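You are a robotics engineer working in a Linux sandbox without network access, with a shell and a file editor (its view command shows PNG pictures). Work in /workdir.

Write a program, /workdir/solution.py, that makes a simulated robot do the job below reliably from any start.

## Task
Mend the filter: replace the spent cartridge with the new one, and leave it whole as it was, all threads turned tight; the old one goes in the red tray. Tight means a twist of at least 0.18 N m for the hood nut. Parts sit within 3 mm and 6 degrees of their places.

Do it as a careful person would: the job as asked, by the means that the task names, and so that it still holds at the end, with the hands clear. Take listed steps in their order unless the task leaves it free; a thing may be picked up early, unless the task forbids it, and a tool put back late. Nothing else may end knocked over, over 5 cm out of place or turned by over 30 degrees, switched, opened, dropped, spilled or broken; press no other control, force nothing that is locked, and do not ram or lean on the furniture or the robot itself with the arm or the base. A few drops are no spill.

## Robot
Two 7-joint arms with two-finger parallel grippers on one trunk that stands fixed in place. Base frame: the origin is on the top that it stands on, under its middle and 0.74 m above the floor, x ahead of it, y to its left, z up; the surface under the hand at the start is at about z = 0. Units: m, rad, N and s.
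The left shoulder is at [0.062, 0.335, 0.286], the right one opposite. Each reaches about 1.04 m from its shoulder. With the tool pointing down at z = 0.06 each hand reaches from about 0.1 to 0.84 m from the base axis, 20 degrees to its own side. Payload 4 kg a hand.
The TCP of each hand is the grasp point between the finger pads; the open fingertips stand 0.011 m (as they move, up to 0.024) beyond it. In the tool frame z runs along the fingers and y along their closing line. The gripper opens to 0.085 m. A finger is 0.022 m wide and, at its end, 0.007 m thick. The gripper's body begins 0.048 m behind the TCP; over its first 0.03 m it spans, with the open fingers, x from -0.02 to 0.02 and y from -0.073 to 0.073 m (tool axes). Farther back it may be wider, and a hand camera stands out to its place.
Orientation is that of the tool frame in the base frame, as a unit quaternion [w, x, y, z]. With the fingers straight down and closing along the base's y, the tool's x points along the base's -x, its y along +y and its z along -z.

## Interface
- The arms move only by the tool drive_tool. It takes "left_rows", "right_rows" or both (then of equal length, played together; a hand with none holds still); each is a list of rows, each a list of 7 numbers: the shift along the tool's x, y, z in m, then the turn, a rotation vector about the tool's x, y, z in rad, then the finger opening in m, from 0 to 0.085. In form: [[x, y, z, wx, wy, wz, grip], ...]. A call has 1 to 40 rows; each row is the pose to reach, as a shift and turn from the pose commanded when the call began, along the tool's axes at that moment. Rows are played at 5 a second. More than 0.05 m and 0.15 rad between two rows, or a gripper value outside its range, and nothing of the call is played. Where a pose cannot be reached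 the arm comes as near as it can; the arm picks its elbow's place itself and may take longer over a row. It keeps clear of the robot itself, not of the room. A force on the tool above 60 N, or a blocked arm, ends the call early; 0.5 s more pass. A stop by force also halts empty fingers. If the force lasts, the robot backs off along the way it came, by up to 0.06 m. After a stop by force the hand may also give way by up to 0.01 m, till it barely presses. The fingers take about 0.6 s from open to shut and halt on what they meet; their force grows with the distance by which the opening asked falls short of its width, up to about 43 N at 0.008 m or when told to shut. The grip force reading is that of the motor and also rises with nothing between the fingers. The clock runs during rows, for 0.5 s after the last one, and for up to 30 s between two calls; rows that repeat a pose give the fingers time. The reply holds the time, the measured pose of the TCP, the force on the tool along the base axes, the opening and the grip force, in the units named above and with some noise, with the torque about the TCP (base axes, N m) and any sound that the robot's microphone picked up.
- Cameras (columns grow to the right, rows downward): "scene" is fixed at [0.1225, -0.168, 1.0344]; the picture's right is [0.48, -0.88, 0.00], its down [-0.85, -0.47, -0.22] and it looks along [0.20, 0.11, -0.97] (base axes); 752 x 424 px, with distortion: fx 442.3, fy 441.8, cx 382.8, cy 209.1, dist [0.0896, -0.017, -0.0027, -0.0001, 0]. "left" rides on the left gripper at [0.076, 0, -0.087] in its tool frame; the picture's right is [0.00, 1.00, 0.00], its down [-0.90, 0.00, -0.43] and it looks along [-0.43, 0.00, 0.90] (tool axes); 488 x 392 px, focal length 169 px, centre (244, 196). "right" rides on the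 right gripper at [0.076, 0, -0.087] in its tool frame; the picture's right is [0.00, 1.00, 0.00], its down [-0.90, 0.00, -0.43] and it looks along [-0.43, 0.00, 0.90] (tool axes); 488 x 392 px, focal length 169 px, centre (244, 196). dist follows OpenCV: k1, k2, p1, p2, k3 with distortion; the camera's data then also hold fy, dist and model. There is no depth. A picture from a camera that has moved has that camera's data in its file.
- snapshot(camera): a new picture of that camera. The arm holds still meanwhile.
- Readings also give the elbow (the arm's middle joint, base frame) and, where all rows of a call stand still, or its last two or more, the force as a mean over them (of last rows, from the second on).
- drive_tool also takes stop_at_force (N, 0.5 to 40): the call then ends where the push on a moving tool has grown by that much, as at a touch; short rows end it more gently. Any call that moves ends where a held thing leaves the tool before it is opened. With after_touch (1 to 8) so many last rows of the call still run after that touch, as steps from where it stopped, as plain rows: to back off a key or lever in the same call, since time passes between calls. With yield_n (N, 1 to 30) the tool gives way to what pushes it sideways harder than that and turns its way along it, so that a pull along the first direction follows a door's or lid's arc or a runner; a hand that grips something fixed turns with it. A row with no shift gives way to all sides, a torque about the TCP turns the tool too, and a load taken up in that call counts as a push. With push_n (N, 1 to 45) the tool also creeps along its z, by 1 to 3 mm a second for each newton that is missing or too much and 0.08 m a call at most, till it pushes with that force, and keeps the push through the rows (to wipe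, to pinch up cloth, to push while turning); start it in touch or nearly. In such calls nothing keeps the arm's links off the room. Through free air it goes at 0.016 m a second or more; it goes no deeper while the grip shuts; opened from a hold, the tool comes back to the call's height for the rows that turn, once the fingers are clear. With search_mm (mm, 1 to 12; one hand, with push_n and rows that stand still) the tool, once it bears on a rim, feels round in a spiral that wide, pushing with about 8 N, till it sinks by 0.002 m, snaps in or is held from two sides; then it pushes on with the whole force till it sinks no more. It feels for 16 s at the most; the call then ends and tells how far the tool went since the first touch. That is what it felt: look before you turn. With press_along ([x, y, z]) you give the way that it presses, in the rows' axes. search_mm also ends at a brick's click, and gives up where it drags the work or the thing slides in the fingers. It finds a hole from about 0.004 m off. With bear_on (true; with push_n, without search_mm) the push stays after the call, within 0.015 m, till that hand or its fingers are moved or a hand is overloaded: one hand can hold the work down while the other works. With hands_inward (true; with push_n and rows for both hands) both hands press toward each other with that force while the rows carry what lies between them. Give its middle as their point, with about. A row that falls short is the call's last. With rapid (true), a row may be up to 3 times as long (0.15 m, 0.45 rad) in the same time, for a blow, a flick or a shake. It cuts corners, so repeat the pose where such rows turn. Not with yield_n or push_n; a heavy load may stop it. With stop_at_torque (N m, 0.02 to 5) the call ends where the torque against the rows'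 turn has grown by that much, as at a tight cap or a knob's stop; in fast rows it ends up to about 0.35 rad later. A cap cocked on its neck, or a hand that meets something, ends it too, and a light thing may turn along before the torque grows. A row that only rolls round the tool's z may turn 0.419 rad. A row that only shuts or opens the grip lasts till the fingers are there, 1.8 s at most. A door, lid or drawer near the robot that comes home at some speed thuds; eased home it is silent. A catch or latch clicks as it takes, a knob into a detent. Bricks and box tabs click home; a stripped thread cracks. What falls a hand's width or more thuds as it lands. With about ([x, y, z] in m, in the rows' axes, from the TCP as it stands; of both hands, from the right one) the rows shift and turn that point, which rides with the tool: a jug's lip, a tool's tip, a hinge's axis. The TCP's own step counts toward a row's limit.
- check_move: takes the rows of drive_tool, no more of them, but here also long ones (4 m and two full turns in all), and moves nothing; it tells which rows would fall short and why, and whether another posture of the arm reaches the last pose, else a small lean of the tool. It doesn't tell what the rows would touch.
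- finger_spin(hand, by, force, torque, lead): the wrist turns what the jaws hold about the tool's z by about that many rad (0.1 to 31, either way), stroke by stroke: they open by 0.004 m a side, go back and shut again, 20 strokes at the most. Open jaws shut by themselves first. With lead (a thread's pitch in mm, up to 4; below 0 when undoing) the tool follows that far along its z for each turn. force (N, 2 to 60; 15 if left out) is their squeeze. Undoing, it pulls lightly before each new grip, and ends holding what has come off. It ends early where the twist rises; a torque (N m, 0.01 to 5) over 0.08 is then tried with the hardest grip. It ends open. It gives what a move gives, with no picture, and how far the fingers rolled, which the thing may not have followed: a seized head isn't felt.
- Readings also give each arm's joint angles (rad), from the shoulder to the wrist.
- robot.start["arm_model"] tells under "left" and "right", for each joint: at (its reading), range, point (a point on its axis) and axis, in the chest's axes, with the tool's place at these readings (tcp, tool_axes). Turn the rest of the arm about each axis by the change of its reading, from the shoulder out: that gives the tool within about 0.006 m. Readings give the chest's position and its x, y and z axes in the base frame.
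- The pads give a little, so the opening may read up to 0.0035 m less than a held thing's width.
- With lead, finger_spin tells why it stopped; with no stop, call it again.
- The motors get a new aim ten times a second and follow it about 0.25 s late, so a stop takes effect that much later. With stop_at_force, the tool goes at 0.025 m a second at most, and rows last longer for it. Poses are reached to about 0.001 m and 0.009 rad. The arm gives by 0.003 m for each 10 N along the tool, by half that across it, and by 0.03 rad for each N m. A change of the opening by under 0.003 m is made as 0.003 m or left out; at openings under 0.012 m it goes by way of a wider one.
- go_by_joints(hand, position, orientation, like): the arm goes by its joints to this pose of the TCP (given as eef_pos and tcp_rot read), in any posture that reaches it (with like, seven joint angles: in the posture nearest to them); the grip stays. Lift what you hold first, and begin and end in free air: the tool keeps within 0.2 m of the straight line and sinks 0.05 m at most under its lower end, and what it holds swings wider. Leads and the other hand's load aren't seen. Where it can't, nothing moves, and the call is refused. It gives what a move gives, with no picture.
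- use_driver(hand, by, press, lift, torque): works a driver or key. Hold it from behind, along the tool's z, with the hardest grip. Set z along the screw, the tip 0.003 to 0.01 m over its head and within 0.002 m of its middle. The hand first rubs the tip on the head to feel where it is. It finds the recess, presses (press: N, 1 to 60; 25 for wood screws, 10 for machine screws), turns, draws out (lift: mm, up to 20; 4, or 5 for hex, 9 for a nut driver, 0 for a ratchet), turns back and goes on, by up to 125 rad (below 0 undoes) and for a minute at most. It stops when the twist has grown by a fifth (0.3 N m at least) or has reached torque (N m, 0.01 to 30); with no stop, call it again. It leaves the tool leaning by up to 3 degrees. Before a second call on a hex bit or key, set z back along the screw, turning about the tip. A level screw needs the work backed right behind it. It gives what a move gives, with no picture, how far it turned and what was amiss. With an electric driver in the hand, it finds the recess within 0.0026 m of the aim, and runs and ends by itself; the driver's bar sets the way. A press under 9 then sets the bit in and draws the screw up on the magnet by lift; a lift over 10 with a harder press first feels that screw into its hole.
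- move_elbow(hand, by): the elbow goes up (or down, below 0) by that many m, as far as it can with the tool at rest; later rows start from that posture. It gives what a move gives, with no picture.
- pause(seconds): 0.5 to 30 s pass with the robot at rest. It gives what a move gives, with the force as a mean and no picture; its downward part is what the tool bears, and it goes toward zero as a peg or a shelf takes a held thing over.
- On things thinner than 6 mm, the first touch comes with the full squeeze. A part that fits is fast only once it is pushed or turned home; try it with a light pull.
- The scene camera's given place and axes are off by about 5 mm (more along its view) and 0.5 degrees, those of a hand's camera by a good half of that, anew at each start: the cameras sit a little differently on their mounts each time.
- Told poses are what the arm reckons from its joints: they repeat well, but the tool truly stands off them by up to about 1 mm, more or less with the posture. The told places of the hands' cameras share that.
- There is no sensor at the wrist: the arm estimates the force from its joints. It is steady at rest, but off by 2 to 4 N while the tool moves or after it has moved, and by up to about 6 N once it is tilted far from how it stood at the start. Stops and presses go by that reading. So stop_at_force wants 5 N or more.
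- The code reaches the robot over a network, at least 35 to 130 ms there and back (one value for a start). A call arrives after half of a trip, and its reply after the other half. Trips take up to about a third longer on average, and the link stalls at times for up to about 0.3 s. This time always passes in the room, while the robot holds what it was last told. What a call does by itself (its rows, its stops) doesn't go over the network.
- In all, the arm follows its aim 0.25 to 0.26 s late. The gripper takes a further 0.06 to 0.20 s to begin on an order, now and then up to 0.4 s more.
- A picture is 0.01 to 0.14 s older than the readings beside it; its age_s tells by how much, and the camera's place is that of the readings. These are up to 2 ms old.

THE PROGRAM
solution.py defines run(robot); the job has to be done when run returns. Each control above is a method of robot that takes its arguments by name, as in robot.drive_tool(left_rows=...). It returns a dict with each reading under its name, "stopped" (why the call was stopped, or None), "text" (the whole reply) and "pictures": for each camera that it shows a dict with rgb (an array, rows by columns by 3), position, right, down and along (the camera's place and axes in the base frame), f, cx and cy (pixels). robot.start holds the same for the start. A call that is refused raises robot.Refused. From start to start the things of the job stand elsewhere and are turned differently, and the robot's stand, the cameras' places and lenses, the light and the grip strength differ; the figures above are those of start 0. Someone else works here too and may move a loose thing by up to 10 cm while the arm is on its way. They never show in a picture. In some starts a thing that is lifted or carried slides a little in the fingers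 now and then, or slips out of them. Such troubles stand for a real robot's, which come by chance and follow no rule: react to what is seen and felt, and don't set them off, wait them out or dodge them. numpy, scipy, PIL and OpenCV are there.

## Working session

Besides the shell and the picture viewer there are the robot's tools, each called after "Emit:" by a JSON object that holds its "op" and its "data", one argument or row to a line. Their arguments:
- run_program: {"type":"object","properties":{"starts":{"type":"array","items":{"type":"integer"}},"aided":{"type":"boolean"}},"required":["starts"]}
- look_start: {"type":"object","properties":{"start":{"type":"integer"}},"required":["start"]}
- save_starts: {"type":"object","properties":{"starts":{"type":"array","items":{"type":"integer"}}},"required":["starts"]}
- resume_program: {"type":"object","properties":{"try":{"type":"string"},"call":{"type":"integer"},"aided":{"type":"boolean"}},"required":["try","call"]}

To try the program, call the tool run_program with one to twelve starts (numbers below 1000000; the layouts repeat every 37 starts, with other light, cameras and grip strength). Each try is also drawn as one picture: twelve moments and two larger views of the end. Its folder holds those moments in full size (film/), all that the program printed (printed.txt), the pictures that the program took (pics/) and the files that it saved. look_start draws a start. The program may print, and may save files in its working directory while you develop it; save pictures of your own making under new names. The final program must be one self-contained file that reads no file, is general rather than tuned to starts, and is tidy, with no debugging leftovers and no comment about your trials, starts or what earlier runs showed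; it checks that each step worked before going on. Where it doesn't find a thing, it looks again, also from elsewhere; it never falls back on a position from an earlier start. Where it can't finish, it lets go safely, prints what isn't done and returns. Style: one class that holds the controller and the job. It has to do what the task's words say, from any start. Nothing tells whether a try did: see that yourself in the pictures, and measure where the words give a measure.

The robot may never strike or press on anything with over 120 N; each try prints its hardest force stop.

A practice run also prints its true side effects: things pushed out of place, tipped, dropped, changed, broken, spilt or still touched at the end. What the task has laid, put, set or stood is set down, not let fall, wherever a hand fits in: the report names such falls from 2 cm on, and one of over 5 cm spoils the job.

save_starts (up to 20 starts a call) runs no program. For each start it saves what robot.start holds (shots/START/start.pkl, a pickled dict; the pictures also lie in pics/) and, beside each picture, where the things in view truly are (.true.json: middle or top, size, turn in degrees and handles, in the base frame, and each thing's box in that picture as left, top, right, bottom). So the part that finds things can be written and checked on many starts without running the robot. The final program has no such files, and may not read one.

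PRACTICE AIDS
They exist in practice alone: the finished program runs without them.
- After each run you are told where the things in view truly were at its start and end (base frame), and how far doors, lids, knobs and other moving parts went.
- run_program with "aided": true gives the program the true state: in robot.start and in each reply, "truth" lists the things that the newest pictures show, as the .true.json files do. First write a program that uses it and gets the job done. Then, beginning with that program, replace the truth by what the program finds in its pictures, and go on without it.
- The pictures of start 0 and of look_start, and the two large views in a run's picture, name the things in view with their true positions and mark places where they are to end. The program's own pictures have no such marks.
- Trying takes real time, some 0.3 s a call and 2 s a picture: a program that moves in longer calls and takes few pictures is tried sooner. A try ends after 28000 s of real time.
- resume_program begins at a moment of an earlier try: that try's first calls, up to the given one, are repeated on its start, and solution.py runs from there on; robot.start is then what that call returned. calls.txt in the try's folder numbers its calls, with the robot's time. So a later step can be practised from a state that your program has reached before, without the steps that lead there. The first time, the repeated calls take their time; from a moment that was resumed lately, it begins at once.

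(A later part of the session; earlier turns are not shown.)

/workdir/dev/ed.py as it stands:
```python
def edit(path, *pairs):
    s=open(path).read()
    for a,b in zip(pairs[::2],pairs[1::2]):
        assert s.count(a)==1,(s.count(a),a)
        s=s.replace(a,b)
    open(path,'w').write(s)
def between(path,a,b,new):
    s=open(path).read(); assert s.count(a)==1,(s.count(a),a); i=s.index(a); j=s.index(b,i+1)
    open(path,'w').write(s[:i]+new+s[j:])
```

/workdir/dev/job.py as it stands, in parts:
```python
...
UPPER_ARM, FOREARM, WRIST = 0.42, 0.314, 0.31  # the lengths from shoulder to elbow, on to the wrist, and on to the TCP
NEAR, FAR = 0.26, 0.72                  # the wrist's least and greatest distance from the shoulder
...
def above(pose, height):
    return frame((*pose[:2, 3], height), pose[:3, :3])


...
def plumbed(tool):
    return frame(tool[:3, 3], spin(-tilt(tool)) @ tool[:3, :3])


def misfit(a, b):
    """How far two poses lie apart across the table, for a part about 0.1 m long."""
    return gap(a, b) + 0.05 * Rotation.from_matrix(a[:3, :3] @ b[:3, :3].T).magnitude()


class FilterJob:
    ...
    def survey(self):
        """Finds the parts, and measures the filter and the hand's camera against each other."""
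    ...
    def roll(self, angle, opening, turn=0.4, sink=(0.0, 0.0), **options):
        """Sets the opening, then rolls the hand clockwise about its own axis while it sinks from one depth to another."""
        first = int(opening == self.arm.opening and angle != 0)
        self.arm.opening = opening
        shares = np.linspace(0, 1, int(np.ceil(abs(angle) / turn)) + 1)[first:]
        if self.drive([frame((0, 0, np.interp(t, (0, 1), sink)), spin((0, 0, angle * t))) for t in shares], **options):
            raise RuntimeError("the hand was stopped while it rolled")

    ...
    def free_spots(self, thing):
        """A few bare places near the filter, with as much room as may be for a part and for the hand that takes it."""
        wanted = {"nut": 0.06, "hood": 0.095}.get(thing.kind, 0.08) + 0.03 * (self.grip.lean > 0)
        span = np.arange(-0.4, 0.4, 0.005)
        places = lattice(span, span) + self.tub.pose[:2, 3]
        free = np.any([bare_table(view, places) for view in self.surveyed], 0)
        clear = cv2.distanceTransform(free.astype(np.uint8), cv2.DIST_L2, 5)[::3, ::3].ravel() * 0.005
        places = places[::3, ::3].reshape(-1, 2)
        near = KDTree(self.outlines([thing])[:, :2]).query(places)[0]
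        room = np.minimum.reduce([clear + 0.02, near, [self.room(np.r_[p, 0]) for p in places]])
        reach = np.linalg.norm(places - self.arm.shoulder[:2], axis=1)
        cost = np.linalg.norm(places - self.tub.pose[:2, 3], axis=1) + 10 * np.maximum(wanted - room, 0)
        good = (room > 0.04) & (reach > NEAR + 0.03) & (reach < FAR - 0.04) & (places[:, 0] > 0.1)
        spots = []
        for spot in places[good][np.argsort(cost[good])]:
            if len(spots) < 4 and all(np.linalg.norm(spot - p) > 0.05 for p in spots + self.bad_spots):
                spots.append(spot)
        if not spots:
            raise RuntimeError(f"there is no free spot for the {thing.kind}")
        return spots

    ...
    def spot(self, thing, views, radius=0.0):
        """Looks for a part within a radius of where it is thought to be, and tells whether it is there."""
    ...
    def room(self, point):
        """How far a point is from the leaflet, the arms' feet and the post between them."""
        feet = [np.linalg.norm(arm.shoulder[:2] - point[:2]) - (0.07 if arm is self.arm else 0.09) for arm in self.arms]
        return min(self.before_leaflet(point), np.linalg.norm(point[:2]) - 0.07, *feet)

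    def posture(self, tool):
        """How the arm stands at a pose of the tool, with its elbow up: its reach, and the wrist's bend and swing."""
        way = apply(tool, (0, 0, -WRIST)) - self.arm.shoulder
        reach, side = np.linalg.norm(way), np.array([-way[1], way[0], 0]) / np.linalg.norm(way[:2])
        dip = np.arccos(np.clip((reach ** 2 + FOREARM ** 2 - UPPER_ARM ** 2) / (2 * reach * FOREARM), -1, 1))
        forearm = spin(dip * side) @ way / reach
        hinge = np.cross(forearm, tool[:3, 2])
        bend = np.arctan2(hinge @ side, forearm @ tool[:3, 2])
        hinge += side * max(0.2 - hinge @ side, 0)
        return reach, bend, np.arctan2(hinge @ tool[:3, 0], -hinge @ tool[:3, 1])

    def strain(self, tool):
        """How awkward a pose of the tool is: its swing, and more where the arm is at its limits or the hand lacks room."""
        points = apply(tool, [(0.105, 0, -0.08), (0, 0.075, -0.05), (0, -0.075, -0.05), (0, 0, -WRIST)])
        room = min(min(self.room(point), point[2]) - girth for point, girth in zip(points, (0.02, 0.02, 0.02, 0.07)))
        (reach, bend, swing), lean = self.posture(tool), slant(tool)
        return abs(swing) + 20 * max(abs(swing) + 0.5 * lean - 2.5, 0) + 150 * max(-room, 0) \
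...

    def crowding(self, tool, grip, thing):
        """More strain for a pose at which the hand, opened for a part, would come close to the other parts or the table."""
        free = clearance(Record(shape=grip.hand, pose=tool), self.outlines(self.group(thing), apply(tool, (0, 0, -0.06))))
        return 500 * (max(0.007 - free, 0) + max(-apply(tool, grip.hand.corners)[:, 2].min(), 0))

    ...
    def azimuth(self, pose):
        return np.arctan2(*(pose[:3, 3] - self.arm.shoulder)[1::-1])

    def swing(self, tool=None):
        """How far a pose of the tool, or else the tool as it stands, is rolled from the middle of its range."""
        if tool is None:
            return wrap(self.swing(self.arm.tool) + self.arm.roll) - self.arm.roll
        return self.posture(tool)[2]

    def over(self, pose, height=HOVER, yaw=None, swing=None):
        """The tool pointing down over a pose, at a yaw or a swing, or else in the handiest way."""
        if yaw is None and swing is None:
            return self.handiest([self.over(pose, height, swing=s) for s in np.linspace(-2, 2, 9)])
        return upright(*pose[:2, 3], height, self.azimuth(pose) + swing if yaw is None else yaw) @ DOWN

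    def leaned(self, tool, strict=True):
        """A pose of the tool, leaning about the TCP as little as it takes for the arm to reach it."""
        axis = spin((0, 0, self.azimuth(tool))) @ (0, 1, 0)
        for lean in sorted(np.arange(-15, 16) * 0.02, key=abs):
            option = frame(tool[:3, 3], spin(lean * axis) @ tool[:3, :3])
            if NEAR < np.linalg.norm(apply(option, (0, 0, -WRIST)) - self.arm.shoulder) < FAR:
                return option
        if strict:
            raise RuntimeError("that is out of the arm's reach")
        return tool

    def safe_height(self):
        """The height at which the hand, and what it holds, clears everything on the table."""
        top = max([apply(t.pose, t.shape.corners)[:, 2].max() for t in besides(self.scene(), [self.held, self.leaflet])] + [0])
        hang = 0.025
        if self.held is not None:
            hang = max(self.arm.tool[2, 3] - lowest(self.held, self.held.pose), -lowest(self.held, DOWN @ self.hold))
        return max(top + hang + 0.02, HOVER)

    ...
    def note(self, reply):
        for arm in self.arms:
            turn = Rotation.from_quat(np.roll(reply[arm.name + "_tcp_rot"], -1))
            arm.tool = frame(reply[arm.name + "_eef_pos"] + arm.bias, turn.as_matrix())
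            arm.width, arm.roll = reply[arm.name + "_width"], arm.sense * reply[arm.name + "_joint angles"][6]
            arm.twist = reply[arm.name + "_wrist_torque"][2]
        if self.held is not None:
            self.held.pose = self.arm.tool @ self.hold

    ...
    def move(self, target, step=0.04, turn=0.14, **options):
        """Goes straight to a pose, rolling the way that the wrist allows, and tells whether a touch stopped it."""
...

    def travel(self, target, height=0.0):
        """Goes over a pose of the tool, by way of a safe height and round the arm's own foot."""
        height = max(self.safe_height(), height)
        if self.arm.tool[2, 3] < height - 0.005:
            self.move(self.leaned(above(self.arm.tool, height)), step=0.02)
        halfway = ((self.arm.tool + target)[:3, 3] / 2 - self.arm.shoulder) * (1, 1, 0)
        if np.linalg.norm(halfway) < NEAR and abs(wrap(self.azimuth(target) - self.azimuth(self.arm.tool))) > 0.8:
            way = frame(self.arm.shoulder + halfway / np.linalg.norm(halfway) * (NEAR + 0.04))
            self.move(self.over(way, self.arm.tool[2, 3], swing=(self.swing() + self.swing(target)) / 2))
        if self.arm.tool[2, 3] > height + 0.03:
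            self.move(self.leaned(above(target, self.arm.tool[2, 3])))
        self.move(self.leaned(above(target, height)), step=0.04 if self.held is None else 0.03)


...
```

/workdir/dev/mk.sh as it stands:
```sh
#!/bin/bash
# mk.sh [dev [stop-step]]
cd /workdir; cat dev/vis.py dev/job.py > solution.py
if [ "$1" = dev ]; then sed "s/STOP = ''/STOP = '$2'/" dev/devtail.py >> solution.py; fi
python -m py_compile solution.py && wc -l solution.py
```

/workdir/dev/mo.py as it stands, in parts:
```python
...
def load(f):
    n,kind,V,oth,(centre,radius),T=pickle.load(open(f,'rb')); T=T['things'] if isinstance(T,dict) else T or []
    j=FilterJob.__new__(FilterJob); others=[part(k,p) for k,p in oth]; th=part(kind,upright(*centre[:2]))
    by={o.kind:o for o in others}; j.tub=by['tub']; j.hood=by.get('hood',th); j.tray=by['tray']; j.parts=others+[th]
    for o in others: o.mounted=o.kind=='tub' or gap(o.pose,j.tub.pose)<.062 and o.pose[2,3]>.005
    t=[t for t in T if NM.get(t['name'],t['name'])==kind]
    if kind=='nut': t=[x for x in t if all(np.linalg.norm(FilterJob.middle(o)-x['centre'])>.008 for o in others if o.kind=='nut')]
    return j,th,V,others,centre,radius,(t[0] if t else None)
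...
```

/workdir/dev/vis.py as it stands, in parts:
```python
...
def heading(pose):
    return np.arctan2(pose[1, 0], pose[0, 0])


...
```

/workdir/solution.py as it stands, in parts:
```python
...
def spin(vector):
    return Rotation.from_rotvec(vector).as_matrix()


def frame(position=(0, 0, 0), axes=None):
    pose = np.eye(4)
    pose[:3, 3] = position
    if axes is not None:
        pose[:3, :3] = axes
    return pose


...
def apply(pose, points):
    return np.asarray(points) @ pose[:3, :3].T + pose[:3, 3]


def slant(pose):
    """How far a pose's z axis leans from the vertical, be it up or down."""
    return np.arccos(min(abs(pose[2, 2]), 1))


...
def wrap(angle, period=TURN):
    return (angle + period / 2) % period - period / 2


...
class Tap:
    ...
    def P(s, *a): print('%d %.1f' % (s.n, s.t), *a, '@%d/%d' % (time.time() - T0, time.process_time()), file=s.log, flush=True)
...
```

```bash
cd /workdir && cat > dev/e7.py <<'E'
import sys; sys.path.insert(0,'dev')
from ed import edit, between
p='dev/job.py'
edit(p,'''        """Goes over a pose of the tool, by way of a safe height and round the arm's own foot."""
        height = max(self.safe_height(), height)
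        if self.arm.tool[2, 3] < height - 0.005:
            self.move(self.leaned(above(self.arm.tool, height)), step=0.02)
''','''        """Goes over a pose of the tool, by way of a safe height and round the arm's own foot; it tilts only on the spot."""
        height = max(self.safe_height(), height)
        if self.arm.tool[2, 3] < height - 0.005:
            self.move(self.leaned(above(self.arm.tool, height)), step=0.02)
        if misfit(self.arm.tool, target) > 0.02:
            self.plumb()
            if slant(target) > 0.35:
                self.travel(plumbed(target), height)
''','''    def travel(self''','''    def plumb(self):
        """Points a tilted tool down again, and sets the wrist right if it has folded over backward."""
        if slant(self.arm.tool) > 0.35:
            self.move(self.leaned(plumbed(self.arm.tool)))
            if self.arm.joints[5] < 0:
                tool = self.over(self.arm.tool, 0.25, swing=0)
                reply = self.robot.go_by_joints(hand=self.arm.name, position=(tool[:3, 3] - self.arm.bias).tolist(),
                                                orientation=np.roll(Rotation.from_matrix(tool[:3, :3]).as_quat(), 1).tolist(),
                                                like=[*self.arm.joints[:4], 0, 1, 0])
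                self.note(reply)
                self.arm.goal = self.arm.tool

    def travel(self''',
'''            arm.width, arm.roll = reply[arm.name + "_width"], arm.sense * reply[arm.name + "_joint angles"][6]
            arm.twist = reply[arm.name + "_wrist_torque"][2]
''','''            arm.width, arm.twist = reply[arm.name + "_width"], reply[arm.name + "_wrist_torque"][2]
            arm.joints = [float(angle) for angle in reply[arm.name + "_joint angles"]]
''','''            return wrap(self.swing(self.arm.tool) + self.arm.roll) - self.arm.roll
''','''            roll = self.arm.sense * self.arm.joints[6]
            return wrap(self.swing(self.arm.tool) + roll) - roll
''')
E
python dev/e7.py && cat > dev/exp_tilt.py <<'E'
class Exp(Dev):
    def run(s):
        seed = int(abs(s.robot.start['left_eef_pos'][0]) * 1e4 + s.robot.start['pictures']['scene']['f'] * 10)
        s.calibrate = lambda: None
        s.survey()
        R = [0.32, 0.42, 0.52, 0.62][seed % 4]
        az = s.azimuth(s.tub.pose)
        at = frame(s.arm.shoulder + spin((0, 0, az)) @ (R, 0, 0))
        s.robot.P('R', R, s.arm.name, at[:2, 3], s.room(at[:3, 3] * (1, 1, 0)))
        for cam in (0, np.pi):
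            for phi in np.radians([0, 15, -30, 45, -60, 75, -90, 105, -120, 150, 180]):
                tool = s.over(at, 0.14, swing=phi + cam)
                tool[:3, :3] = spin(0.785 * spin((0, 0, az + phi)) @ (0, -1, 0)) @ tool[:3, :3]
                if abs(wrap(phi + cam)) > 2.7 or s.room(apply(tool, (0, 0, -WRIST))) < 0.07: continue
                try:
                    if not NEAR < s.posture(tool)[0] < FAR: s.robot.P('SKIP', cam > 0, round(np.degrees(phi)), s.posture(tool)); continue
                    s.travel(plumbed(tool)); j0 = s.arm.joints
                    try: s.move(tool); ok = 'ok'
                    except RuntimeError as e: ok = 'FAIL'
                    j1 = s.arm.joints; e = np.linalg.norm((s.arm.tool - tool)[:3, 3]) * 1e3, Rotation.from_matrix(s.arm.tool[:3, :3].T @ tool[:3, :3]).magnitude()
                    s.move(s.leaned(plumbed(s.arm.tool))); j2 = s.arm.joints
                    s.robot.P('TILT', 'below' if cam else 'above', round(np.degrees(phi)), ok, np.round(e, 2), 'model', np.round(s.posture(tool), 2), 'j', np.round(j0[4:], 2), np.round(j1[2:], 2), np.round(j2[4:], 2))
                    if j2[5] < 0:
                        s.move(s.leaned(plumbed(s.arm.tool)) @ frame(axes=spin((0, 0.0, 0))))
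                        tool = s.over(s.arm.tool, 0.25, swing=0)
                        r = s.robot.go_by_joints(hand=s.arm.name, position=(tool[:3, 3] - s.arm.bias).tolist(), orientation=np.roll(Rotation.from_matrix(tool[:3, :3]).as_quat(), 1).tolist(), like=[*s.arm.joints[:4], 0, 1, 0])
                        s.note(r); s.arm.goal = s.arm.tool; s.robot.P('UNFLIP', s.arm.joints, r['text'][-300:])
                except (RuntimeError, s.robot.Refused) as e: s.robot.P('TROUBLE', e, s.arm.joints)
def run(robot): Exp(Tap(robot)).run()
E
dev/mk.sh dev && cat dev/exp_tilt.py >> solution.py && python - <<'E'
import pickle
for k in range(37):
    st=pickle.load(open(f'/workdir/shots/{k}/start.pkl','rb'))
    print(k,int(abs(st['left_eef_pos'][0])*1e4+st['pictures']['scene']['f']*10)%4,end='; ')
E
```

```text
1537 solution.py
0 0; 1 2; 2 1; 3 2; 4 3; 5 1; 6 0; 7 2; 8 0; 9 3; 10 2; 11 0; 12 0; 13 1; 14 2; 15 3; 16 2; 17 0; 18 0; 19 0; 20 2; 21 0; 22 0; 23 0; 24 3; 25 0; 26 3; 27 1; 28 2; 29 0; 30 3; 31 1; 32 1; 33 3; 34 0; 35 2; 36 0; 
```

Emit:
{"op": "run_program", "data": {
  "starts": [0,2,1,4,11],
  "aided": true
}}

```text
start 0: the program ran to its end; ended at 85 s after 29 calls; force stops 0; side effects: none; picture: runs/022_start0/film.png
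truly, at the start (base frame, m): filter tub middle [0.236, -0.107, 0.033], turned -54.0 degrees; new cartridge middle [0.376, -0.126, 0.028], turned 65.0 degrees; fan hood middle [0.236, -0.107, 0.066], turned -54.0 degrees; hood nut middle [0.202, -0.06, 0.072], turned -54.0 degrees; hood nut middle [0.27, -0.154, 0.072], turned -54.0 degrees; red tray top [0.31, 0.127, 0.004], turned -102.0 degrees; fume filter leaflet middle [0.619, -0.176, 0.133], turned -91.0 degrees; extruder cover middle [0.39, -0.495, 0.007], turned -84.0 degrees; extruder body middle [0.38, -0.595, 0.011], turned -98.0 degrees; tension lever middle [0.27, -0.529, 0.007], turned -80.0 degrees; scrap tray middle [0.31, 0.127, 0.013], turned -102.0 degrees; extruder leaflet middle [0.609, -0.73, 0.133], turned -90.0 degrees; pivot bush middle [0.28, -0.62, 0.008], turned -90.0 degrees
truly, at the end (base frame, m): filter tub middle [0.236, -0.107, 0.033], turned -54.0 degrees; new cartridge middle [0.376, -0.126, 0.028], turned 65.0 degrees; fan hood middle [0.236, -0.107, 0.066], turned -54.0 degrees; hood nut middle [0.202, -0.06, 0.072], turned -54.0 degrees; hood nut middle [0.27, -0.154, 0.072], turned -54.0 degrees; red tray top [0.31, 0.127, 0.004], turned -102.0 degrees; scrap tray middle [0.31, 0.127, 0.013], turned -102.0 degrees; extruder cover middle [0.39, -0.495, 0.007], turned -84.0 degrees; extruder body middle [0.38, -0.595, 0.011], turned -98.0 degrees; tension lever middle [0.27, -0.529, 0.007], turned -80.0 degrees; fume filter leaflet middle [0.619, -0.176, 0.133], turned -91.0 degrees; extruder leaflet middle [0.609, -0.73, 0.133], turned -90.0 degrees; pivot bush middle [0.28, -0.62, 0.008], turned -90.0 degrees

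start 2: the program ran to its end; ended at 168 s after 53 calls; force stops 0; side effects: none; picture: runs/022_start2/film.png
truly, at the start (base frame, m): filter tub middle [0.343, -0.03, 0.033], turned -35.0 degrees; new cartridge middle [0.288, -0.183, 0.028], turned 171.0 degrees; fan hood middle [0.343, -0.03, 0.066], turned -35.0 degrees; hood nut middle [0.296, 0.003, 0.072], turned -35.0 degrees; hood nut middle [0.391, -0.063, 0.072], turned -35.0 degrees; red tray top [0.274, 0.157, 0.004], turned -106.0 degrees; fume filter leaflet middle [0.542, 0.056, 0.133], turned -91.0 degrees; scrap tray middle [0.274, 0.157, 0.013], turned -106.0 degrees; extruder cover middle [0.34, -0.445, 0.007], turned -84.0 degrees; extruder body middle [0.33, -0.545, 0.011], turned -98.0 degrees; tension lever middle [0.22, -0.479, 0.007], turned -80.0 degrees
truly, at the end (base frame, m): filter tub middle [0.343, -0.03, 0.033], turned -35.0 degrees; new cartridge middle [0.288, -0.183, 0.028], turned 171.0 degrees; fan hood middle [0.343, -0.03, 0.066], turned -35.0 degrees; hood nut middle [0.296, 0.003, 0.072], turned -35.0 degrees; hood nut middle [0.391, -0.063, 0.072], turned -35.0 degrees; red tray top [0.274, 0.157, 0.004], turned -106.0 degrees; scrap tray middle [0.274, 0.157, 0.013], turned -106.0 degrees; fume filter leaflet middle [0.542, 0.056, 0.133], turned -91.0 degrees; extruder body middle [0.33, -0.545, 0.011], turned -98.0 degrees; pivot bush middle [0.23, -0.57, 0.008], turned -90.0 degrees; tension lever middle [0.22, -0.479, 0.007], turned -80.0 degrees; extruder cover middle [0.34, -0.445, 0.007], turned -84.0 degrees; extruder leaflet middle [0.559, -0.68, 0.133], turned -90.0 degrees; feed knob middle [0.305, -0.78, 0.007], turned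 90.0 degrees; idler bearing middle [0.23, -0.79, 0.004], turned -90.0 degrees

start 1: the program ran to its end; ended at 127 s after 42 calls; force stops 0; side effects: none; picture: runs/022_start1/film.png
truly, at the start (base frame, m): filter tub middle [0.276, -0.043, 0.033], turned -100.0 degrees; new cartridge middle [0.244, -0.188, 0.028], turned -177.0 degrees; fan hood middle [0.276, -0.043, 0.066], turned -100.0 degrees; hood nut middle [0.286, 0.015, 0.072], turned -100.0 degrees; hood nut middle [0.266, -0.1, 0.072], turned -100.0 degrees; red tray top [0.288, 0.148, 0.004], turned -18.0 degrees; fume filter leaflet middle [0.614, 0.05, 0.133], turned -87.0 degrees; extruder cover middle [0.39, -0.395, 0.007], turned -84.0 degrees; scrap tray middle [0.288, 0.148, 0.013], turned -18.0 degrees; extruder body middle [0.38, -0.495, 0.011], turned -98.0 degrees; tension lever middle [0.27, -0.429, 0.007], turned -80.0 degrees
truly, at the end (base frame, m): filter tub middle [0.276, -0.043, 0.033], turned -100.0 degrees; new cartridge middle [0.244, -0.188, 0.028], turned -177.0 degrees; fan hood middle [0.276, -0.043, 0.066], turned -100.0 degrees; hood nut middle [0.286, 0.015, 0.072], turned -100.0 degrees; hood nut middle [0.266, -0.1, 0.072], turned -100.0 degrees; red tray top [0.288, 0.148, 0.004], turned -18.0 degrees; scrap tray middle [0.288, 0.148, 0.013], turned -18.0 degrees; extruder cover middle [0.39, -0.395, 0.007], turned -84.0 degrees; fume filter leaflet middle [0.614, 0.05, 0.133], turned -87.0 degrees; tension lever middle [0.27, -0.429, 0.007], turned -80.0 degrees; pivot bush middle [0.28, -0.52, 0.008], turned -90.0 degrees; extruder body middle [0.38, -0.495, 0.011], turned -98.0 degrees; idler bearing middle [0.28, -0.74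, 0.004], turned -90.0 degrees; feed knob middle [0.355, -0.73, 0.007], turned 90.0 degrees; drive gear middle [0.28, -0.8, 0.007], turned 90.0 degrees; cap screw middle [0.395, -0.8, 0.022], turned 90.0 degrees

start 4: the program ran to its end; ended at 158 s after 50 calls; force stops 0; side effects: none; picture: runs/022_start4/film.png
truly, at the start (base frame, m): filter tub middle [0.405, -0.064, 0.033], turned -70.0 degrees; new cartridge middle [0.275, -0.05, 0.028], turned 80.0 degrees; fan hood middle [0.405, -0.064, 0.066], turned -70.0 degrees; hood nut middle [0.385, -0.009, 0.072], turned -70.0 degrees; hood nut middle [0.425, -0.118, 0.072], turned -70.0 degrees; red tray top [0.199, 0.108, 0.004], turned 55.0 degrees; fume filter leaflet middle [0.611, -0.088, 0.133], turned -92.0 degrees; extruder cover middle [0.39, -0.395, 0.007], turned -84.0 degrees; extruder body middle [0.38, -0.495, 0.011], turned -98.0 degrees; tension lever middle [0.27, -0.429, 0.007], turned -80.0 degrees; scrap tray middle [0.199, 0.108, 0.013], turned 55.0 degrees; pivot bush middle [0.28, -0.52, 0.008], turned -90.0 degrees; extruder leaflet middle [0.609, -0.63, 0.133], turned -90.0 degrees
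truly, at the end (base frame, m): filter tub middle [0.405, -0.064, 0.033], turned -70.0 degrees; new cartridge middle [0.275, -0.05, 0.028], turned 80.0 degrees; fan hood middle [0.405, -0.064, 0.066], turned -70.0 degrees; hood nut middle [0.385, -0.009, 0.072], turned -70.0 degrees; hood nut middle [0.425, -0.118, 0.072], turned -70.0 degrees; red tray top [0.199, 0.108, 0.004], turned 55.0 degrees; fume filter leaflet middle [0.611, -0.088, 0.133], turned -92.0 degrees; extruder cover middle [0.39, -0.395, 0.007], turned -84.0 degrees; tension lever middle [0.27, -0.429, 0.007], turned -80.0 degrees; extruder body middle [0.38, -0.495, 0.011], turned -98.0 degrees; pivot bush middle [0.28, -0.52, 0.008], turned -90.0 degrees; scrap tray middle [0.199, 0.108, 0.013], turned 55.0 degrees; extruder leaflet middle [0.609, -0.63, 0.133], turned -90.0 degrees

start 11: the program ran to its end; ended at 136 s after 41 calls; force stops 0; side effects: none; picture: runs/022_start11/film.png
truly, at the start (base frame, m): filter tub middle [0.473, 0.049, 0.033], turned -9.0 degrees; new cartridge middle [0.46, -0.075, 0.028], turned -36.0 degrees; fan hood middle [0.473, 0.049, 0.066], turned -9.0 degrees; hood nut middle [0.416, 0.058, 0.072], turned -9.0 degrees; hood nut middle [0.531, 0.04, 0.072], turned -9.0 degrees; red tray top [0.179, 0.076, 0.004], turned 26.0 degrees; fume filter leaflet middle [0.536, 0.273, 0.133], turned -5.0 degrees; scrap tray middle [0.179, 0.076, 0.013], turned 26.0 degrees
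truly, at the end (base frame, m): filter tub middle [0.473, 0.049, 0.033], turned -9.0 degrees; new cartridge middle [0.46, -0.075, 0.028], turned -36.0 degrees; fan hood middle [0.473, 0.049, 0.066], turned -9.0 degrees; hood nut middle [0.416, 0.058, 0.072], turned -9.0 degrees; hood nut middle [0.531, 0.04, 0.072], turned -9.0 degrees; red tray top [0.179, 0.076, 0.004], turned 26.0 degrees; scrap tray middle [0.179, 0.076, 0.013], turned 26.0 degrees; fume filter leaflet middle [0.536, 0.273, 0.133], turned -5.0 degrees
```

```bash
cd /workdir && for s in 0 11 2 1 4; do echo == $s; grep -E " (R|TILT|SKIP|UNFLIP|TROUBLE|REFUSED) " runs/022_start$s/log.txt | cut -d' ' -f3- | sed 's/@.*//' | cut -c1-220; done
```

```text
== 0
R 0.32 left [0.17915801 0.0371564 ] 0.1129704606226993 
SKIP False -30 (np.float64(0.18534177908370145), np.float64(-0.30372669508015737), np.float64(-2.640516673176793)) 
TILT above -60 ok [0.65 0.  ] model [ 0.29  0.5  -2.76] j [0.21 0.72 0.84] [-1.02  2.36 -0.42  0.41  2.02] [0.19 0.71 0.85] 
TILT above -90 ok [0.86 0.  ] model [ 0.39  1.02 -2.68] j [0.26 0.72 1.31] [-0.83  2.03 -0.2   0.9   2.14] [0.25 0.72 1.31] 
TILT above -120 ok [0.69 0.  ] model [ 0.48  1.35 -2.76] j [0.34 0.73 1.75] [-0.78  1.75 -0.    1.25  2.26] [0.32 0.74 1.76] 
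TILT above 150 ok [0.31 0.01] model [0.53 1.55 2.92] j [-0.18  0.7  -2.4 ] [ 0.49  1.6   0.    1.5  -2.63] [-0.19  0.71 -2.39] 
SKIP True -30 (np.float64(0.18534177908370145), np.float64(-0.30372669508015737), np.float64(0.5010759804130005)) 
TILT below -60 ok [0.12 0.  ] model [0.29 0.5  0.38] j [-0.14  0.71 -1.92] [-0.14  2.37 -1.06  0.83 -0.41] [-0.13  0.7  -1.93] 
TILT below -90 ok [0.31 0.01] model [0.39 1.02 0.46] j [-0.08  0.7  -1.47] [ 0.    2.04 -0.69  1.14 -0.44] [-0.08  0.7  -1.47] 
TILT below -120 ok [0.43 0.  ] model [0.48 1.35 0.39] j [-0.02  0.7  -1.01] [-0.04  1.77 -0.41  1.36 -0.39] [-0.03  0.69 -0.99] 
TILT below 150 ok [0.29 0.  ] model [ 0.53  1.55 -0.22] j [0.12 0.7  0.4 ] [-0.15  1.58  0.29  1.56  0.14] [0.13 0.7  0.4 ] 
TILT below 180 ok [0.62 0.  ] model [ 0.54  1.61 -0.  ] j [ 0.07  0.7  -0.06] [-0.11  1.51  0.06  1.6  -0.06] [ 0.07  0.7  -0.06] 
== 11
R 0.32 right [ 0.29443967 -0.11829747] 0.2473153184427922 
SKIP False -30 (np.float64(0.18542106465903033), np.float64(-0.3022920807702437), np.float64(-2.6395766288472595)) 
SKIP False 45 (np.float64(0.23804786023891128), np.float64(0.14083831662883003), np.float64(2.8031292486908863)) 
TILT above 75 ok [0.4  0.01] model [0.35 0.79 2.7 ] j [0.26 0.72 1.05] [-0.99  2.19 -0.2   0.65  1.96] [0.26 0.73 1.04] 
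TILT above -90 ok [0.26 0.  ] model [ 0.39  1.02 -2.68] j [-0.05  0.69 -1.5 ] [ 0.33  2.07  0.57  1.02 -2.53] [-0.05  0.7  -1.5 ] 
TILT above 105 ok [0.52 0.  ] model [0.44 1.21 2.71] j [0.34 0.74 1.49] [-0.9   1.88 -0.02  1.08  2.11] [0.34 0.73 1.48] 
TILT above -120 ok [0.39 0.01] model [ 0.48  1.35 -2.76] j [-0.1   0.7  -1.97] [ 0.39  1.79  0.27  1.28 -2.54] [-0.1   0.7  -1.96] 
TILT above 150 ok [0.51 0.01] model [0.53 1.55 2.92] j [0.48 0.78 2.12] [-0.85  1.56  0.23  1.54  2.39] [0.48 0.78 2.11] 
SKIP True -30 (np.float64(0.18542106465903033), np.float64(-0.30229208077024394), np.float64(0.5020160247425339)) 
SKIP True 45 (np.float64(0.23804786023891128), np.float64(0.14083831662883006), np.float64(-0.3384634048989073)) 
TILT below 75 ok [0.7 0. ] model [ 0.35  0.79 -0.44] j [-0.07  0.7  -1.74] [-0.01  2.21 -0.86  1.   -0.44] [-0.08  0.7  -1.72] 
TILT below -90 ok [0.61 0.  ] model [0.39 1.02 0.46] j [0.3  0.73 1.26] [-0.35  2.05  0.83  1.25  0.3 ] [0.3  0.73 1.27] 
TILT below 105 ok [0.98 0.  ] model [ 0.44  1.21 -0.44] j [-0.02  0.7  -1.27] [-0.06  1.9  -0.52  1.24 -0.46] [-0.04  0.69 -1.25] 
TILT below -120 ok [0.41 0.  ] model [0.48 1.35 0.39] j [0.21 0.71 0.83] [-0.26  1.77  0.55  1.43  0.25] [0.22 0.72 0.83] 
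TILT below 150 ok [0.67 0.  ] model [ 0.53  1.55 -0.22] j [ 0.04  0.7  -0.55] [-0.15  1.58 -0.14  1.52 -0.29] [ 0.05  0.7  -0.56] 
TILT below 180 ok [0.7 0. ] model [ 0.54  1.61 -0.  ] j [ 0.1  0.7 -0.1] [-0.16  1.51  0.08  1.6  -0.09] [ 0.09  0.7  -0.08] 
== 2
R 0.42 left [0.31602894 0.0034685 ] 0.11329541542616972 
SKIP False 0 (np.float64(0.21387053277119814), np.float64(-0.6757813319919486), np.float64(5.096699704692408e-17)) 
SKIP False 15 (np.float64(0.2280618434165205), np.float64(-0.5656347067822712), np.float64(1.5844248148820514)) 
TILT above -30 ok [0.21 0.  ] model [ 0.27 -0.28 -2.25] j [0.35 0.86 0.2 ] [-0.97  2.44  0.32 -0.25  0.65] [0.33 0.86 0.22] 
TILT above -60 ok [0.58 0.  ] model [ 0.37  0.48 -2.54] j [0.42 0.89 0.65] [-1.17  2.11  0.17  0.41  1.31] [0.4  0.88 0.67] 
TILT above 75 ok [0.72 0.  ] model [0.43 0.83 2.5 ] j [ 0.    0.82 -1.31] [ 0.4   1.96  0.71  0.88 -2.32] [ 0.01  0.83 -1.3 ] 
TILT above -90 ok [0.07 0.  ] model [ 0.48  1.12 -2.5 ] j [0.51 0.92 1.09] [-1.11  1.74  0.16  0.98  1.68] [0.5  0.91 1.1 ] 
TILT above 105 ok [0.93 0.01] model [0.53 1.35 2.55] j [-0.09  0.82 -1.74] [ 0.39  1.6   0.38  1.27 -2.35] [-0.08  0.83 -1.76] 
TILT above -120 ok [0.35 0.  ] model [ 0.57  1.54 -2.62] j [0.61 0.96 1.52] [-1.07  1.39  0.25  1.44  1.96] [0.61 0.96 1.52] 
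TILT above 150 ok [0.93 0.  ] model [0.62 1.79 2.84] j [-0.21  0.84 -2.41] [ 0.44  1.17  0.01  1.74 -2.62] [-0.21  0.83 -2.41] 
TILT below -30 ok [0.44 0.  ] model [ 0.27 -0.28  0.89] j [-0.22  0.84 -2.4 ] [-1.28  2.44 -0.78 -0.35 -1.36] [-0.2   0.83 -2.42] 
TILT below -60 ok [0.56 0.  ] model [0.37 0.48 0.6 ] j [-0.12  0.82 -1.97] [-0.31  2.12 -1.    0.75 -0.7 ] [-0.11  0.83 -1.98] 
TILT below 75 ok [0.5 0. ] model [ 0.43  0.83 -0.65] j [0.56 0.94 1.31] [-0.46  1.94  1.09  1.26  0.47] [0.56 0.94 1.31] 
TILT below -90 ok [0.32 0.  ] model [0.48 1.12 0.64] j [-0.05  0.82 -1.52] [-0.23  1.75 -0.61  1.13 -0.74] [-0.04  0.82 -1.52] 
TILT below 105 ok [0.42 0.  ] model [ 0.53  1.35 -0.6 ] j [0.44 0.89 0.9 ] [-0.36  1.58  0.78  1.5   0.42] [0.45 0.9  0.88] 
TILT below -120 ok [0.37 0.  ] model [0.57 1.54 0.52] j [ 0.03  0.82 -1.07] [-0.24  1.41 -0.34  1.48 -0.64] [ 0.03  0.82 -1.07] 
TILT below 150 ok [0.57 0.01] model [ 0.62  1.79 -0.3 ] j [0.3  0.85 0.25] [-0.28  1.15  0.4   1.82  0.16] [0.29 0.86 0.25] 
TILT below 180 ok [0.64 0.  ] model [ 0.64  1.88 -0.  ] j [ 0.2   0.83 -0.18] [-0.26  1.04  0.15  1.87 -0.13] [ 0.19  0.83 -0.18] 
== 1
R 0.52 left [ 0.3191174  -0.11539799] 0.1888184638770526 
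TILT above 0 ok [0.51 0.  ] model [ 0.31 -0.45  0.  ] j [ 0.19  1.   -0.15] [ 0.23  2.34  0.23 -0.48 -0.26] [ 0.22  1.   -0.18] 
TILT above 15 ok [0.31 0.01] model [ 0.32 -0.38  1.39] j [ 0.18  1.   -0.39] [ 0.89  2.32  0.4  -0.4  -0.91] [ 0.2   1.   -0.41] 
TILT above -30 ok [0.41 0.  ] model [ 0.36 -0.16 -2.01] j [0.35 1.04 0.25] [-0.88  2.16  0.31 -0.11  0.58] [0.33 1.02 0.26] 
TILT above -60 ok [0.73 0.  ] model [ 0.46  0.55 -2.3 ] j [0.44 1.06 0.7 ] [-1.09  1.81  0.17  0.52  1.27] [0.43 1.05 0.71] 
TILT above 75 ok [0.36 0.  ] model [0.51 0.93 2.29] j [-0.04  0.99 -1.27] [ 0.51  1.65  0.55  0.92 -2.03] [-0.04  0.99 -1.27] 
TILT above -90 ok [0.54 0.  ] model [ 0.57  1.26 -2.31] j [0.52 1.08 1.17] [-1.06  1.38  0.16  1.13  1.66] [0.53 1.09 1.16] 
TILT above -120 ok [0.5 0. ] model [ 0.66  1.79 -2.45] j [0.63 1.13 1.61] [-1.    0.91  0.24  1.68  2.  ] [0.61 1.12 1.62] 
SKIP False 150 (np.float64(0.7219262613057603), np.float64(2.2124359130802698), np.float64(2.6845748304369437)) 
TILT below -30 ok [0.99 0.  ] model [ 0.36 -0.16  1.14] j [-0.28  1.01 -2.38] [-1.1   2.15 -1.01 -0.2  -1.18] [-0.26  1.01 -2.4 ] 
TILT below -60 ok [0.46 0.  ] model [0.46 0.55 0.84] j [-0.17  1.   -1.95] [-0.29  1.83 -0.92  0.78 -0.95] [-0.18  1.   -1.94] 
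TILT below 75 ok [0.46 0.  ] model [ 0.51  0.93 -0.85] j [0.57 1.1  1.39] [-0.37  1.62  1.09  1.29  0.72] [0.56 1.1  1.4 ] 
TILT below -90 ok [0.5 0. ] model [0.57 1.26 0.83] j [-0.1   1.   -1.48] [-0.2   1.4  -0.6   1.26 -0.91] [-0.1   1.   -1.48] 
TILT below -120 ok [1.14 0.  ] model [0.66 1.79 0.69] j [ 0.    0.99 -1.03] [-0.22  0.94 -0.36  1.7  -0.76] [-0.    0.99 -1.04] 
SKIP True 150 (np.float64(0.7219262613057604), np.float64(2.21243591308027), np.float64(-0.45701782315284945)) 
SKIP True 180 (np.float64(0.7427702985993854), np.float64(2.455034667192033), np.float64(-9.813183463330017e-17)) 
== 4
R 0.62 left [ 0.46238093 -0.13640532] 0.04590843254012561 
TILT above 0 ok [0.63 0.  ] model [ 0.41 -0.25 -0.  ] j [ 0.08  1.22 -0.04] [ 0.05  2.01  0.12 -0.26 -0.12] [ 0.09  1.23 -0.05] 
TILT above 15 ok [0.93 0.  ] model [ 0.42 -0.19  1.28] j [ 0.04  1.22 -0.28] [ 0.59  1.99  0.22 -0.18 -0.68] [ 0.09  1.22 -0.3 ] 
TILT above -30 ok [0.35 0.  ] model [ 0.45 -0.   -1.84] j [0.24 1.24 0.39] [-0.8   1.84  0.09  0.06  0.77] [0.2  1.23 0.41] 
TILT above 45 ok [0.28 0.01] model [0.5  0.3  2.07] j [-0.04  1.22 -0.75] [ 0.75  1.73  0.45  0.36 -1.5 ] [-0.04  1.22 -0.75] 
TILT above -60 ok [0.24 0.  ] model [ 0.55  0.68 -2.05] j [0.31 1.25 0.87] [-0.9   1.46 -0.05  0.68  1.41] [0.3  1.24 0.88] 
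TILT above 75 ok [0.39 0.  ] model [0.61 1.08 2.07] j [-0.14  1.22 -1.22] [ 0.6   1.26  0.34  1.03 -1.77] [-0.13  1.22 -1.22] 
TILT above -90 ok [0.43 0.  ] model [ 0.66  1.48 -2.09] j [0.41 1.26 1.34] [-0.84  0.91  0.    1.36  1.75] [0.4  1.26 1.35] 
TILT above 105 ok [0.86 0.01] model [0.71 1.89 2.11] j [-0.23  1.24 -1.69] [ 0.58  0.56  0.16  1.73 -1.97] [-0.22  1.23 -1.69] 
SKIP False 150 (np.float64(0.8204178407634117), np.float64(2.4064397833038242), np.float64(2.57100544090889)) 
TILT below -30 ok [0.59 0.  ] model [ 0.45 -0.    1.31] j [-0.37  1.25 -2.39] [-0.65  1.84 -1.1   0.13 -1.23] [-0.33  1.25 -2.42] 
TILT below 45 ok [0.76 0.01] model [ 0.5   0.3  -1.07] j [0.58 1.31 2.04] [-0.24  1.7   1.36  0.86  1.  ] [0.57 1.31 2.04] 
TILT below -60 ok [0.47 0.  ] model [0.55 0.68 1.09] j [-0.26  1.24 -1.94] [-0.19  1.47 -0.86  0.9  -1.16] [-0.25  1.24 -1.94] 
TILT below 75 ok [0.77 0.01] model [ 0.61  1.08 -1.08] j [0.48 1.28 1.57] [-0.18  1.24  0.98  1.29  1.  ] [0.47 1.28 1.58] 
TILT below -90 ok [0.67 0.01] model [0.66 1.48 1.05] j [-0.17  1.24 -1.46] [-0.14  0.93 -0.61  1.45 -1.09] [-0.16  1.23 -1.47] 
TILT below 105 ok [0.42 0.  ] model [ 0.71  1.89 -1.03] j [0.37 1.25 1.1 ] [-0.09  0.54  0.74  1.82  1.  ] [0.39 1.26 1.09] 
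SKIP True 150 (np.float64(0.8204178407634117), np.float64(2.4064397833038242), np.float64(-0.5705872126809031)) 
SKIP True 180 (np.float64(0.842310402103576), np.float64(2.442917605559986), np.float64(-2.8821380275393093e-16)) 
```

```bash
cd /workdir && cat > dev/e8.py <<'E'
import sys; sys.path.insert(0,'dev')
from ed import edit, between
p='dev/job.py'
between(p,'    def plumb(self):','    def travel(self','')
between(p,'    def posture(self, tool):','    def crowding(','''    def posture(self, tool):
        """How the arm stands at a pose of the tool, with its elbow up: how far it reaches, and how much its wrist bends."""
        way = apply(tool, (0, 0, -WRIST)) - self.arm.shoulder
        reach, side = np.linalg.norm(way), np.array([-way[1], way[0], 0]) / np.linalg.norm(way[:2])
        dip = np.arccos(np.clip((reach ** 2 + FOREARM ** 2 - UPPER_ARM ** 2) / (2 * reach * FOREARM), -1, 1))
        return reach, np.arccos(np.clip(tool[:3, 2] @ spin(dip * side) @ way / reach, -1, 1))

    def strain(self, tool):
        """How awkward a pose of the tool is: its swing, and more where the arm is at its limits or the hand lacks room."""
        points = apply(tool, [(0.105, 0, -0.08), (0, 0.075, -0.05), (0, -0.075, -0.05), (0, 0, -WRIST)])
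        room = min(min(self.room(point), point[2]) - girth for point, girth in zip(points, (0.02, 0.02, 0.02, 0.07)))
        (reach, bend), swing = self.posture(tool), abs(self.swing(tool))
        return swing + 20 * max(swing - 2.5, 0) + 150 * max(-room, 0) + 100 * max(NEAR - reach, reach - FAR, 0) \\
            + 40 * max(bend - 1.8, 0) + 5 * sum(misfit(tool, pose) < 0.024 for pose in self.shunned)

''')
edit(p,'''            self.plumb()
''','''            if slant(self.arm.tool) > 0.35:
                self.move(self.leaned(plumbed(self.arm.tool)))
''','''            arm.width, arm.twist = reply[arm.name + "_width"], reply[arm.name + "_wrist_torque"][2]
            arm.joints = [float(angle) for angle in reply[arm.name + "_joint angles"]]
''','''            arm.width, arm.roll = reply[arm.name + "_width"], arm.sense * reply[arm.name + "_joint angles"][6]
            arm.twist = reply[arm.name + "_wrist_torque"][2]
''','''            roll = self.arm.sense * self.arm.joints[6]
            return wrap(self.swing(self.arm.tool) + roll) - roll
        return self.posture(tool)[2]
''','''            return wrap(self.swing(self.arm.tool) + self.arm.roll) - self.arm.roll
        return wrap(heading(plumbed(tool)) - self.azimuth(tool))
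''','''            if NEAR < np.linalg.norm(apply(option, (0, 0, -WRIST)) - self.arm.shoulder) < FAR:''','''            if NEAR < self.posture(option)[0] < FAR:''')
E
python dev/e8.py; cat dev/ed.py; (python dev/plan.py 0 17 > dev/o0.txt & python dev/plan.py 18 36 > dev/o1.txt; wait); cat dev/o0.txt dev/o1.txt | grep -c ok; cat dev/o0.txt dev/o1.txt | grep -v ok | cut -c1-260
```

```text
def edit(path, *pairs):
    s=open(path).read()
    for a,b in zip(pairs[::2],pairs[1::2]):
        assert s.count(a)==1,(s.count(a),a)
        s=s.replace(a,b)
    open(path,'w').write(s)
def between(path,a,b,new):
    s=open(path).read(); assert s.count(a)==1,(s.count(a),a); i=s.index(a); j=s.index(b,i+1)
    open(path,'w').write(s[:i]+new+s[j:])
100
1 nut BAD [ 0.21 -0.07] l45[1.0+9.8] lay[1.2+0.0] 0s
8 new  BAD [ 0.08 -0.1 ] l180[2.1+0.0] lay[0.1+0.0] l135[0.1+0.0] lay[4.6+0.0][0.72 1.76] sl39 room[0.06 0.08 0.11 0.04] l45[1.1+0.0] lay[1.1+0.0] 1s
12 nut BAD [0.1  0.02] l135[1.1+0.0] lay[11.6+0.0][0.72 1.78] sl38 room[ 0.03  0.06  0.08 -0.  ] l45[0.9+0.0] lay[2.2+0.0] 1s
12 hood BAD [ 0.16 -0.24] l90[7.6+3.6] lay[0.4+0.0] l45[0.4+0.0] lay[3.8+0.0][0.52 0.72] sl45 room[0.01 0.04 0.06 0.12] 0s
12 new  BAD [ 0.29 -0.24] l135[0.3+0.5] lay[6.4+0.0][0.49 1.2 ] sl45 room[ 0.02 -0.01  0.09  0.08] l45[1.3+0.0] lay[1.8+0.0] 0s
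13 nut BAD [0.11 0.09] l45[5.4+0.0] lay[0.1+0.0] 0s
16 hood BAD [0.09 0.05] l135[1.6+8.5] lay[2.1+0.0] l45[1.6+0.0] lay[1.1+0.0] 0s
24 nut BAD [ 0.34 -0.02] l90[0.7+5.2] lay[1.0+0.0] l45[1.0+0.0] lay[0.5+0.0] 0s
25 nut BAD [ 0.05 -0.19] l45[7.0+0.0] lay[0.1+0.0] 0s
29 nut BAD [0.38 0.43] l90[0.3+4.4] lay[0.1+0.0] l45[0.1+0.0] lay[0.1+0.0] 0s
35 new  BAD [0.1 0. ] l45[10.6+0.0] lay[0.2+0.0] 0s
```

```bash
cd /workdir && sed -i 's/if len(spots) < 4 and/if len(spots) < 6 and/' dev/job.py && cat dev/mo.py && ls runs/021_start29/ | tr '\n' ' ' && timeout 500 python dev/mo.py '021_start29/mo[456]??'
```

```text
"""replays saved make_out calls: mo.py glob... ; overlays to dev/a.png"""
import sys,time,glob,pickle,re; sys.path.insert(0,'/workdir/dev')
import numpy as np
from ov import draw; from mont import mont
from PIL import Image
exec(open('/workdir/dev/vis.py').read()+open('/workdir/dev/job.py').read())
np.set_printoptions(suppress=True,linewidth=200,precision=1)
NM={'fan hood':'hood','hood nut':'nut'}
def load(f):
    n,kind,V,oth,(centre,radius),T=pickle.load(open(f,'rb')); T=T['things'] if isinstance(T,dict) else T or []
    j=FilterJob.__new__(FilterJob); others=[part(k,p) for k,p in oth]; th=part(kind,upright(*centre[:2]))
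    by={o.kind:o for o in others}; j.tub=by['tub']; j.hood=by.get('hood',th); j.tray=by['tray']; j.parts=others+[th]
    for o in others: o.mounted=o.kind=='tub' or gap(o.pose,j.tub.pose)<.062 and o.pose[2,3]>.005
    t=[t for t in T if NM.get(t['name'],t['name'])==kind]
    if kind=='nut': t=[x for x in t if all(np.linalg.norm(FilterJob.middle(o)-x['centre'])>.008 for o in others if o.kind=='nut')]
    return j,th,V,others,centre,radius,(t[0] if t else None)
if __name__=='__main__':
  ims=[];tags=[]; _sf=search_fallen; FS=[]
  def search_fallen(*a):
    r=_sf(*a); FS[:]=[x[0] for x in r]; return r
  for f in [f for g in sys.argv[1:] for f in sorted(glob.glob('/workdir/runs/'+g+'.pkl'))]:
    j,th,V,others,centre,radius,t=load(f); t0=time.time()
    merit=j.make_out(th,V,centre,radius); ok=merit>0; tag=re.sub(r'.*runs/|start|.pkl','',f)
    if ok: fit(V,j.scene(),[([th],(0,)*6)],(1.5,))
    print(tag,th.kind[:5],len(V),'%.2f'%merit,'s%.2f f%.2f'%(max(FS or [0]),getattr(th,'fitted',0)),*(((j.middle(th)-t['centre'])*1e3,'tilt %.0f/%s z%.0f d%.0f'%(np.degrees(np.arccos(np.clip(th.pose[2,2],-1,1))),t['tilt'],t['centre'][2]*1e3,1e3*np.linalg.norm((t['centre']-centre)[:2]))) if t else ('unseen',)),'%.0fs'%(time.time()-t0),flush=True)
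    c=np.array(t['centre']) if t else j.middle(th); v=V[1]; p=project(v,c).astype(int); r=int((0.04 if th.kind=='nut' else .065)*169/np.linalg.norm(v.pose[:3,3]-c)); box=(p[0]-r,p[1]-r,p[0]+r,p[1]+r)
    ims.append(draw(v,[(outline(v,j.scene(),th).pixels,'red')] if ok else [],box,100/r).resize((200,200))); tags.append(tag[4:])
    ims.append(Image.fromarray((255*likeness(v,FALLEN[th.kind][0])).astype(np.uint8)).convert('RGB').crop(box).resize((200,200)).rotate(180)); tags.append('')
  mont(ims,tags,6,'/workdir/dev/a.png')
calls.txt film film.png log.txt mo103.pkl mo146.pkl mo171.pkl mo189.pkl mo195.pkl mo421.pkl mo427.pkl mo433.pkl mo445.pkl mo451.pkl mo457.pkl mo463.pkl mo469.pkl mo477.pkl mo489.pkl mo495.pkl mo501.pkl mo507.pkl mo513.pkl mo521.pkl mo532.pkl mo538.pkl mo544.pkl mo550.pkl mo556.pkl mo564.pkl mo568.pkl mo586.pkl mo592.pkl mo598.pkl mo604.pkl mo610.pkl mo618.pkl mo622.pkl mo628.pkl mo640.pkl mo646.pkl mo652.pkl mo658.pkl mo664.pkl mo672.pkl mo676.pkl mo682.pkl mo688.pkl mo87.pkl pics printed.txt solution.py trace.pkl 021_29/mo421 hood 3 1.13 s0.79 f0.33 [ -3.4  -1.2 -13.8] tilt 153/28 z90 d33 6s
021_29/mo427 hood 3 1.08 s0.81 f0.26 [ 6.1  6.8 -0.9] tilt 74/28 z90 d118 6s
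021_29/mo433 hood 3 0.85 s0.60 f0.22 [ 34.3 -30.9 -53.4] tilt 39/28 z90 d181 7s
021_29/mo445 hood 3 1.09 s0.79 f0.30 [ -3.3  -1.2 -15.6] tilt 167/28 z90 d33 6s
021_29/mo451 hood 3 1.07 s0.81 f0.30 [ -3.2 -10.6  -4.9] tilt 70/28 z90 d118 6s
021_29/mo457 hood 3 0.85 s0.59 f0.25 [ 27.9 -27.  -45. ] tilt 37/28 z90 d181 7s
021_29/mo463 hood 3 1.12 s0.84 f0.29 [ -1.8  -1.2 -13.2] tilt 177/28 z90 d142 5s
021_29/mo469 hood 3 1.11 s0.77 f0.33 [ -0.5 -15.  -19.7] tilt 84/28 z90 d141 5s
021_29/mo477 hood 4 0.69 s0.48 f0.24 [ -4.5   0.9 -17.2] tilt 168/28 z90 d181 8s
021_29/mo489 hood 3 1.15 s0.78 f0.37 [ -3.6  -2.3 -13.4] tilt 150/28 z90 d33 6s
021_29/mo495 hood 3 1.09 s0.81 f0.31 [ -2.8 -11.7  -5.5] tilt 70/28 z90 d118 5s
021_29/mo501 hood 3 0.73 s0.59 f0.15 [ 19.3 -19.4 -36.6] tilt 9/28 z90 d181 6s
021_29/mo507 hood 3 1.12 s0.84 f0.28 [ -3.8   5.8 -13. ] tilt 135/28 z90 d142 5s
021_29/mo513 hood 3 1.11 s0.77 f0.33 [ -0.7 -13.8 -16.8] tilt 88/28 z90 d141 5s
021_29/mo521 hood 4 0.67 s0.49 f0.20 [ -2.1   0.2 -20.8] tilt 170/28 z90 d181 8s
021_29/mo532 hood 3 1.11 s0.79 f0.31 [ -3.4  -1.2 -15.7] tilt 167/28 z90 d33 5s
021_29/mo538 hood 3 1.09 s0.82 f0.27 [6.8 6.7 0.1] tilt 73/28 z90 d118 4s
021_29/mo544 hood 3 0.78 s0.59 f0.22 [  9.3 -16.9 -27.4] tilt 18/28 z90 d181 6s
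021_29/mo550 hood 3 1.12 s0.85 f0.28 [ -1.6  -1.1 -13.3] tilt 177/28 z90 d142 5s
021_29/mo556 hood 3 1.09 s0.78 f0.32 [ -0.7 -15.4 -19.8] tilt 85/28 z90 d141 5s
021_29/mo564 hood 4 0.67 s0.46 f0.20 [ -2.9   1.1 -14.6] tilt 171/28 z90 d181 8s
021_29/mo568 hood 2 0.97 s0.72 f0.29 [ -0.9   8.9 -22.1] tilt 96/28 z90 d118 3s
021_29/mo586 hood 3 1.12 s0.79 f0.30 [ -3.6  -0.8 -15.5] tilt 168/28 z90 d33 6s
021_29/mo592 hood 3 1.14 s0.82 f0.33 [ 7.7  6.7 -5.6] tilt 81/28 z90 d118 6s
021_29/mo598 hood 3 0.84 s0.60 f0.28 [ 36.2 -38.  -54.7] tilt 35/28 z90 d181 7s
021_29/mo604 hood 3 1.11 s0.84 f0.28 [ -1.9  -1.2 -13.4] tilt 177/28 z90 d142 5s
021_29/mo610 hood 3 1.08 s0.77 f0.31 [ -0.5 -14.9 -18.7] tilt 87/28 z90 d141 5s
021_29/mo618 hood 4 0.64 s0.46 f0.17 [  0.6  -0.8 -19.6] tilt 174/28 z90 d181 10s
021_29/mo622 hood 2 0.96 s0.69 f0.29 [  2.9   9.  -13.2] tilt 98/28 z90 d118 4s
021_29/mo628 hood 3 0.80 s0.53 f0.28 [-10.6 -32.3 -32.7] tilt 145/28 z90 d170 7s
021_29/mo640 hood 3 1.13 s0.79 f0.33 [ -3.7  -0.  -15.4] tilt 168/28 z90 d33 6s
021_29/mo646 hood 3 1.11 s0.81 f0.29 [ 6.   5.3 -5.2] tilt 72/28 z90 d118 5s
021_29/mo652 hood 3 0.80 s0.58 f0.22 [ 14.7 -20.  -34.2] tilt 23/28 z90 d181 6s
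021_29/mo658 hood 3 1.12 s0.84 f0.28 [ -3.2   4.9 -11.9] tilt 134/28 z90 d142 5s
021_29/mo664 hood 3 1.05 s0.77 f0.30 [  4.9 -14.5 -18.2] tilt 90/28 z90 d141 5s
021_29/mo672 hood 4 0.64 s0.47 f0.17 [-4.5  3.8 -2.2] tilt 16/28 z90 d181 8s
021_29/mo676 hood 2 0.95 s0.72 f0.24 [ -6.3  18.1 -11.4] tilt 77/28 z90 d118 4s
021_29/mo682 hood 3 0.75 s0.54 f0.25 [-0.8 -0.2 -4.3] tilt 7/28 z90 d170 7s
021_29/mo688 hood 3 0.81 s0.62 f0.20 [ 13.    3.9 -36.6] tilt 45/28 z90 d160 6s
```

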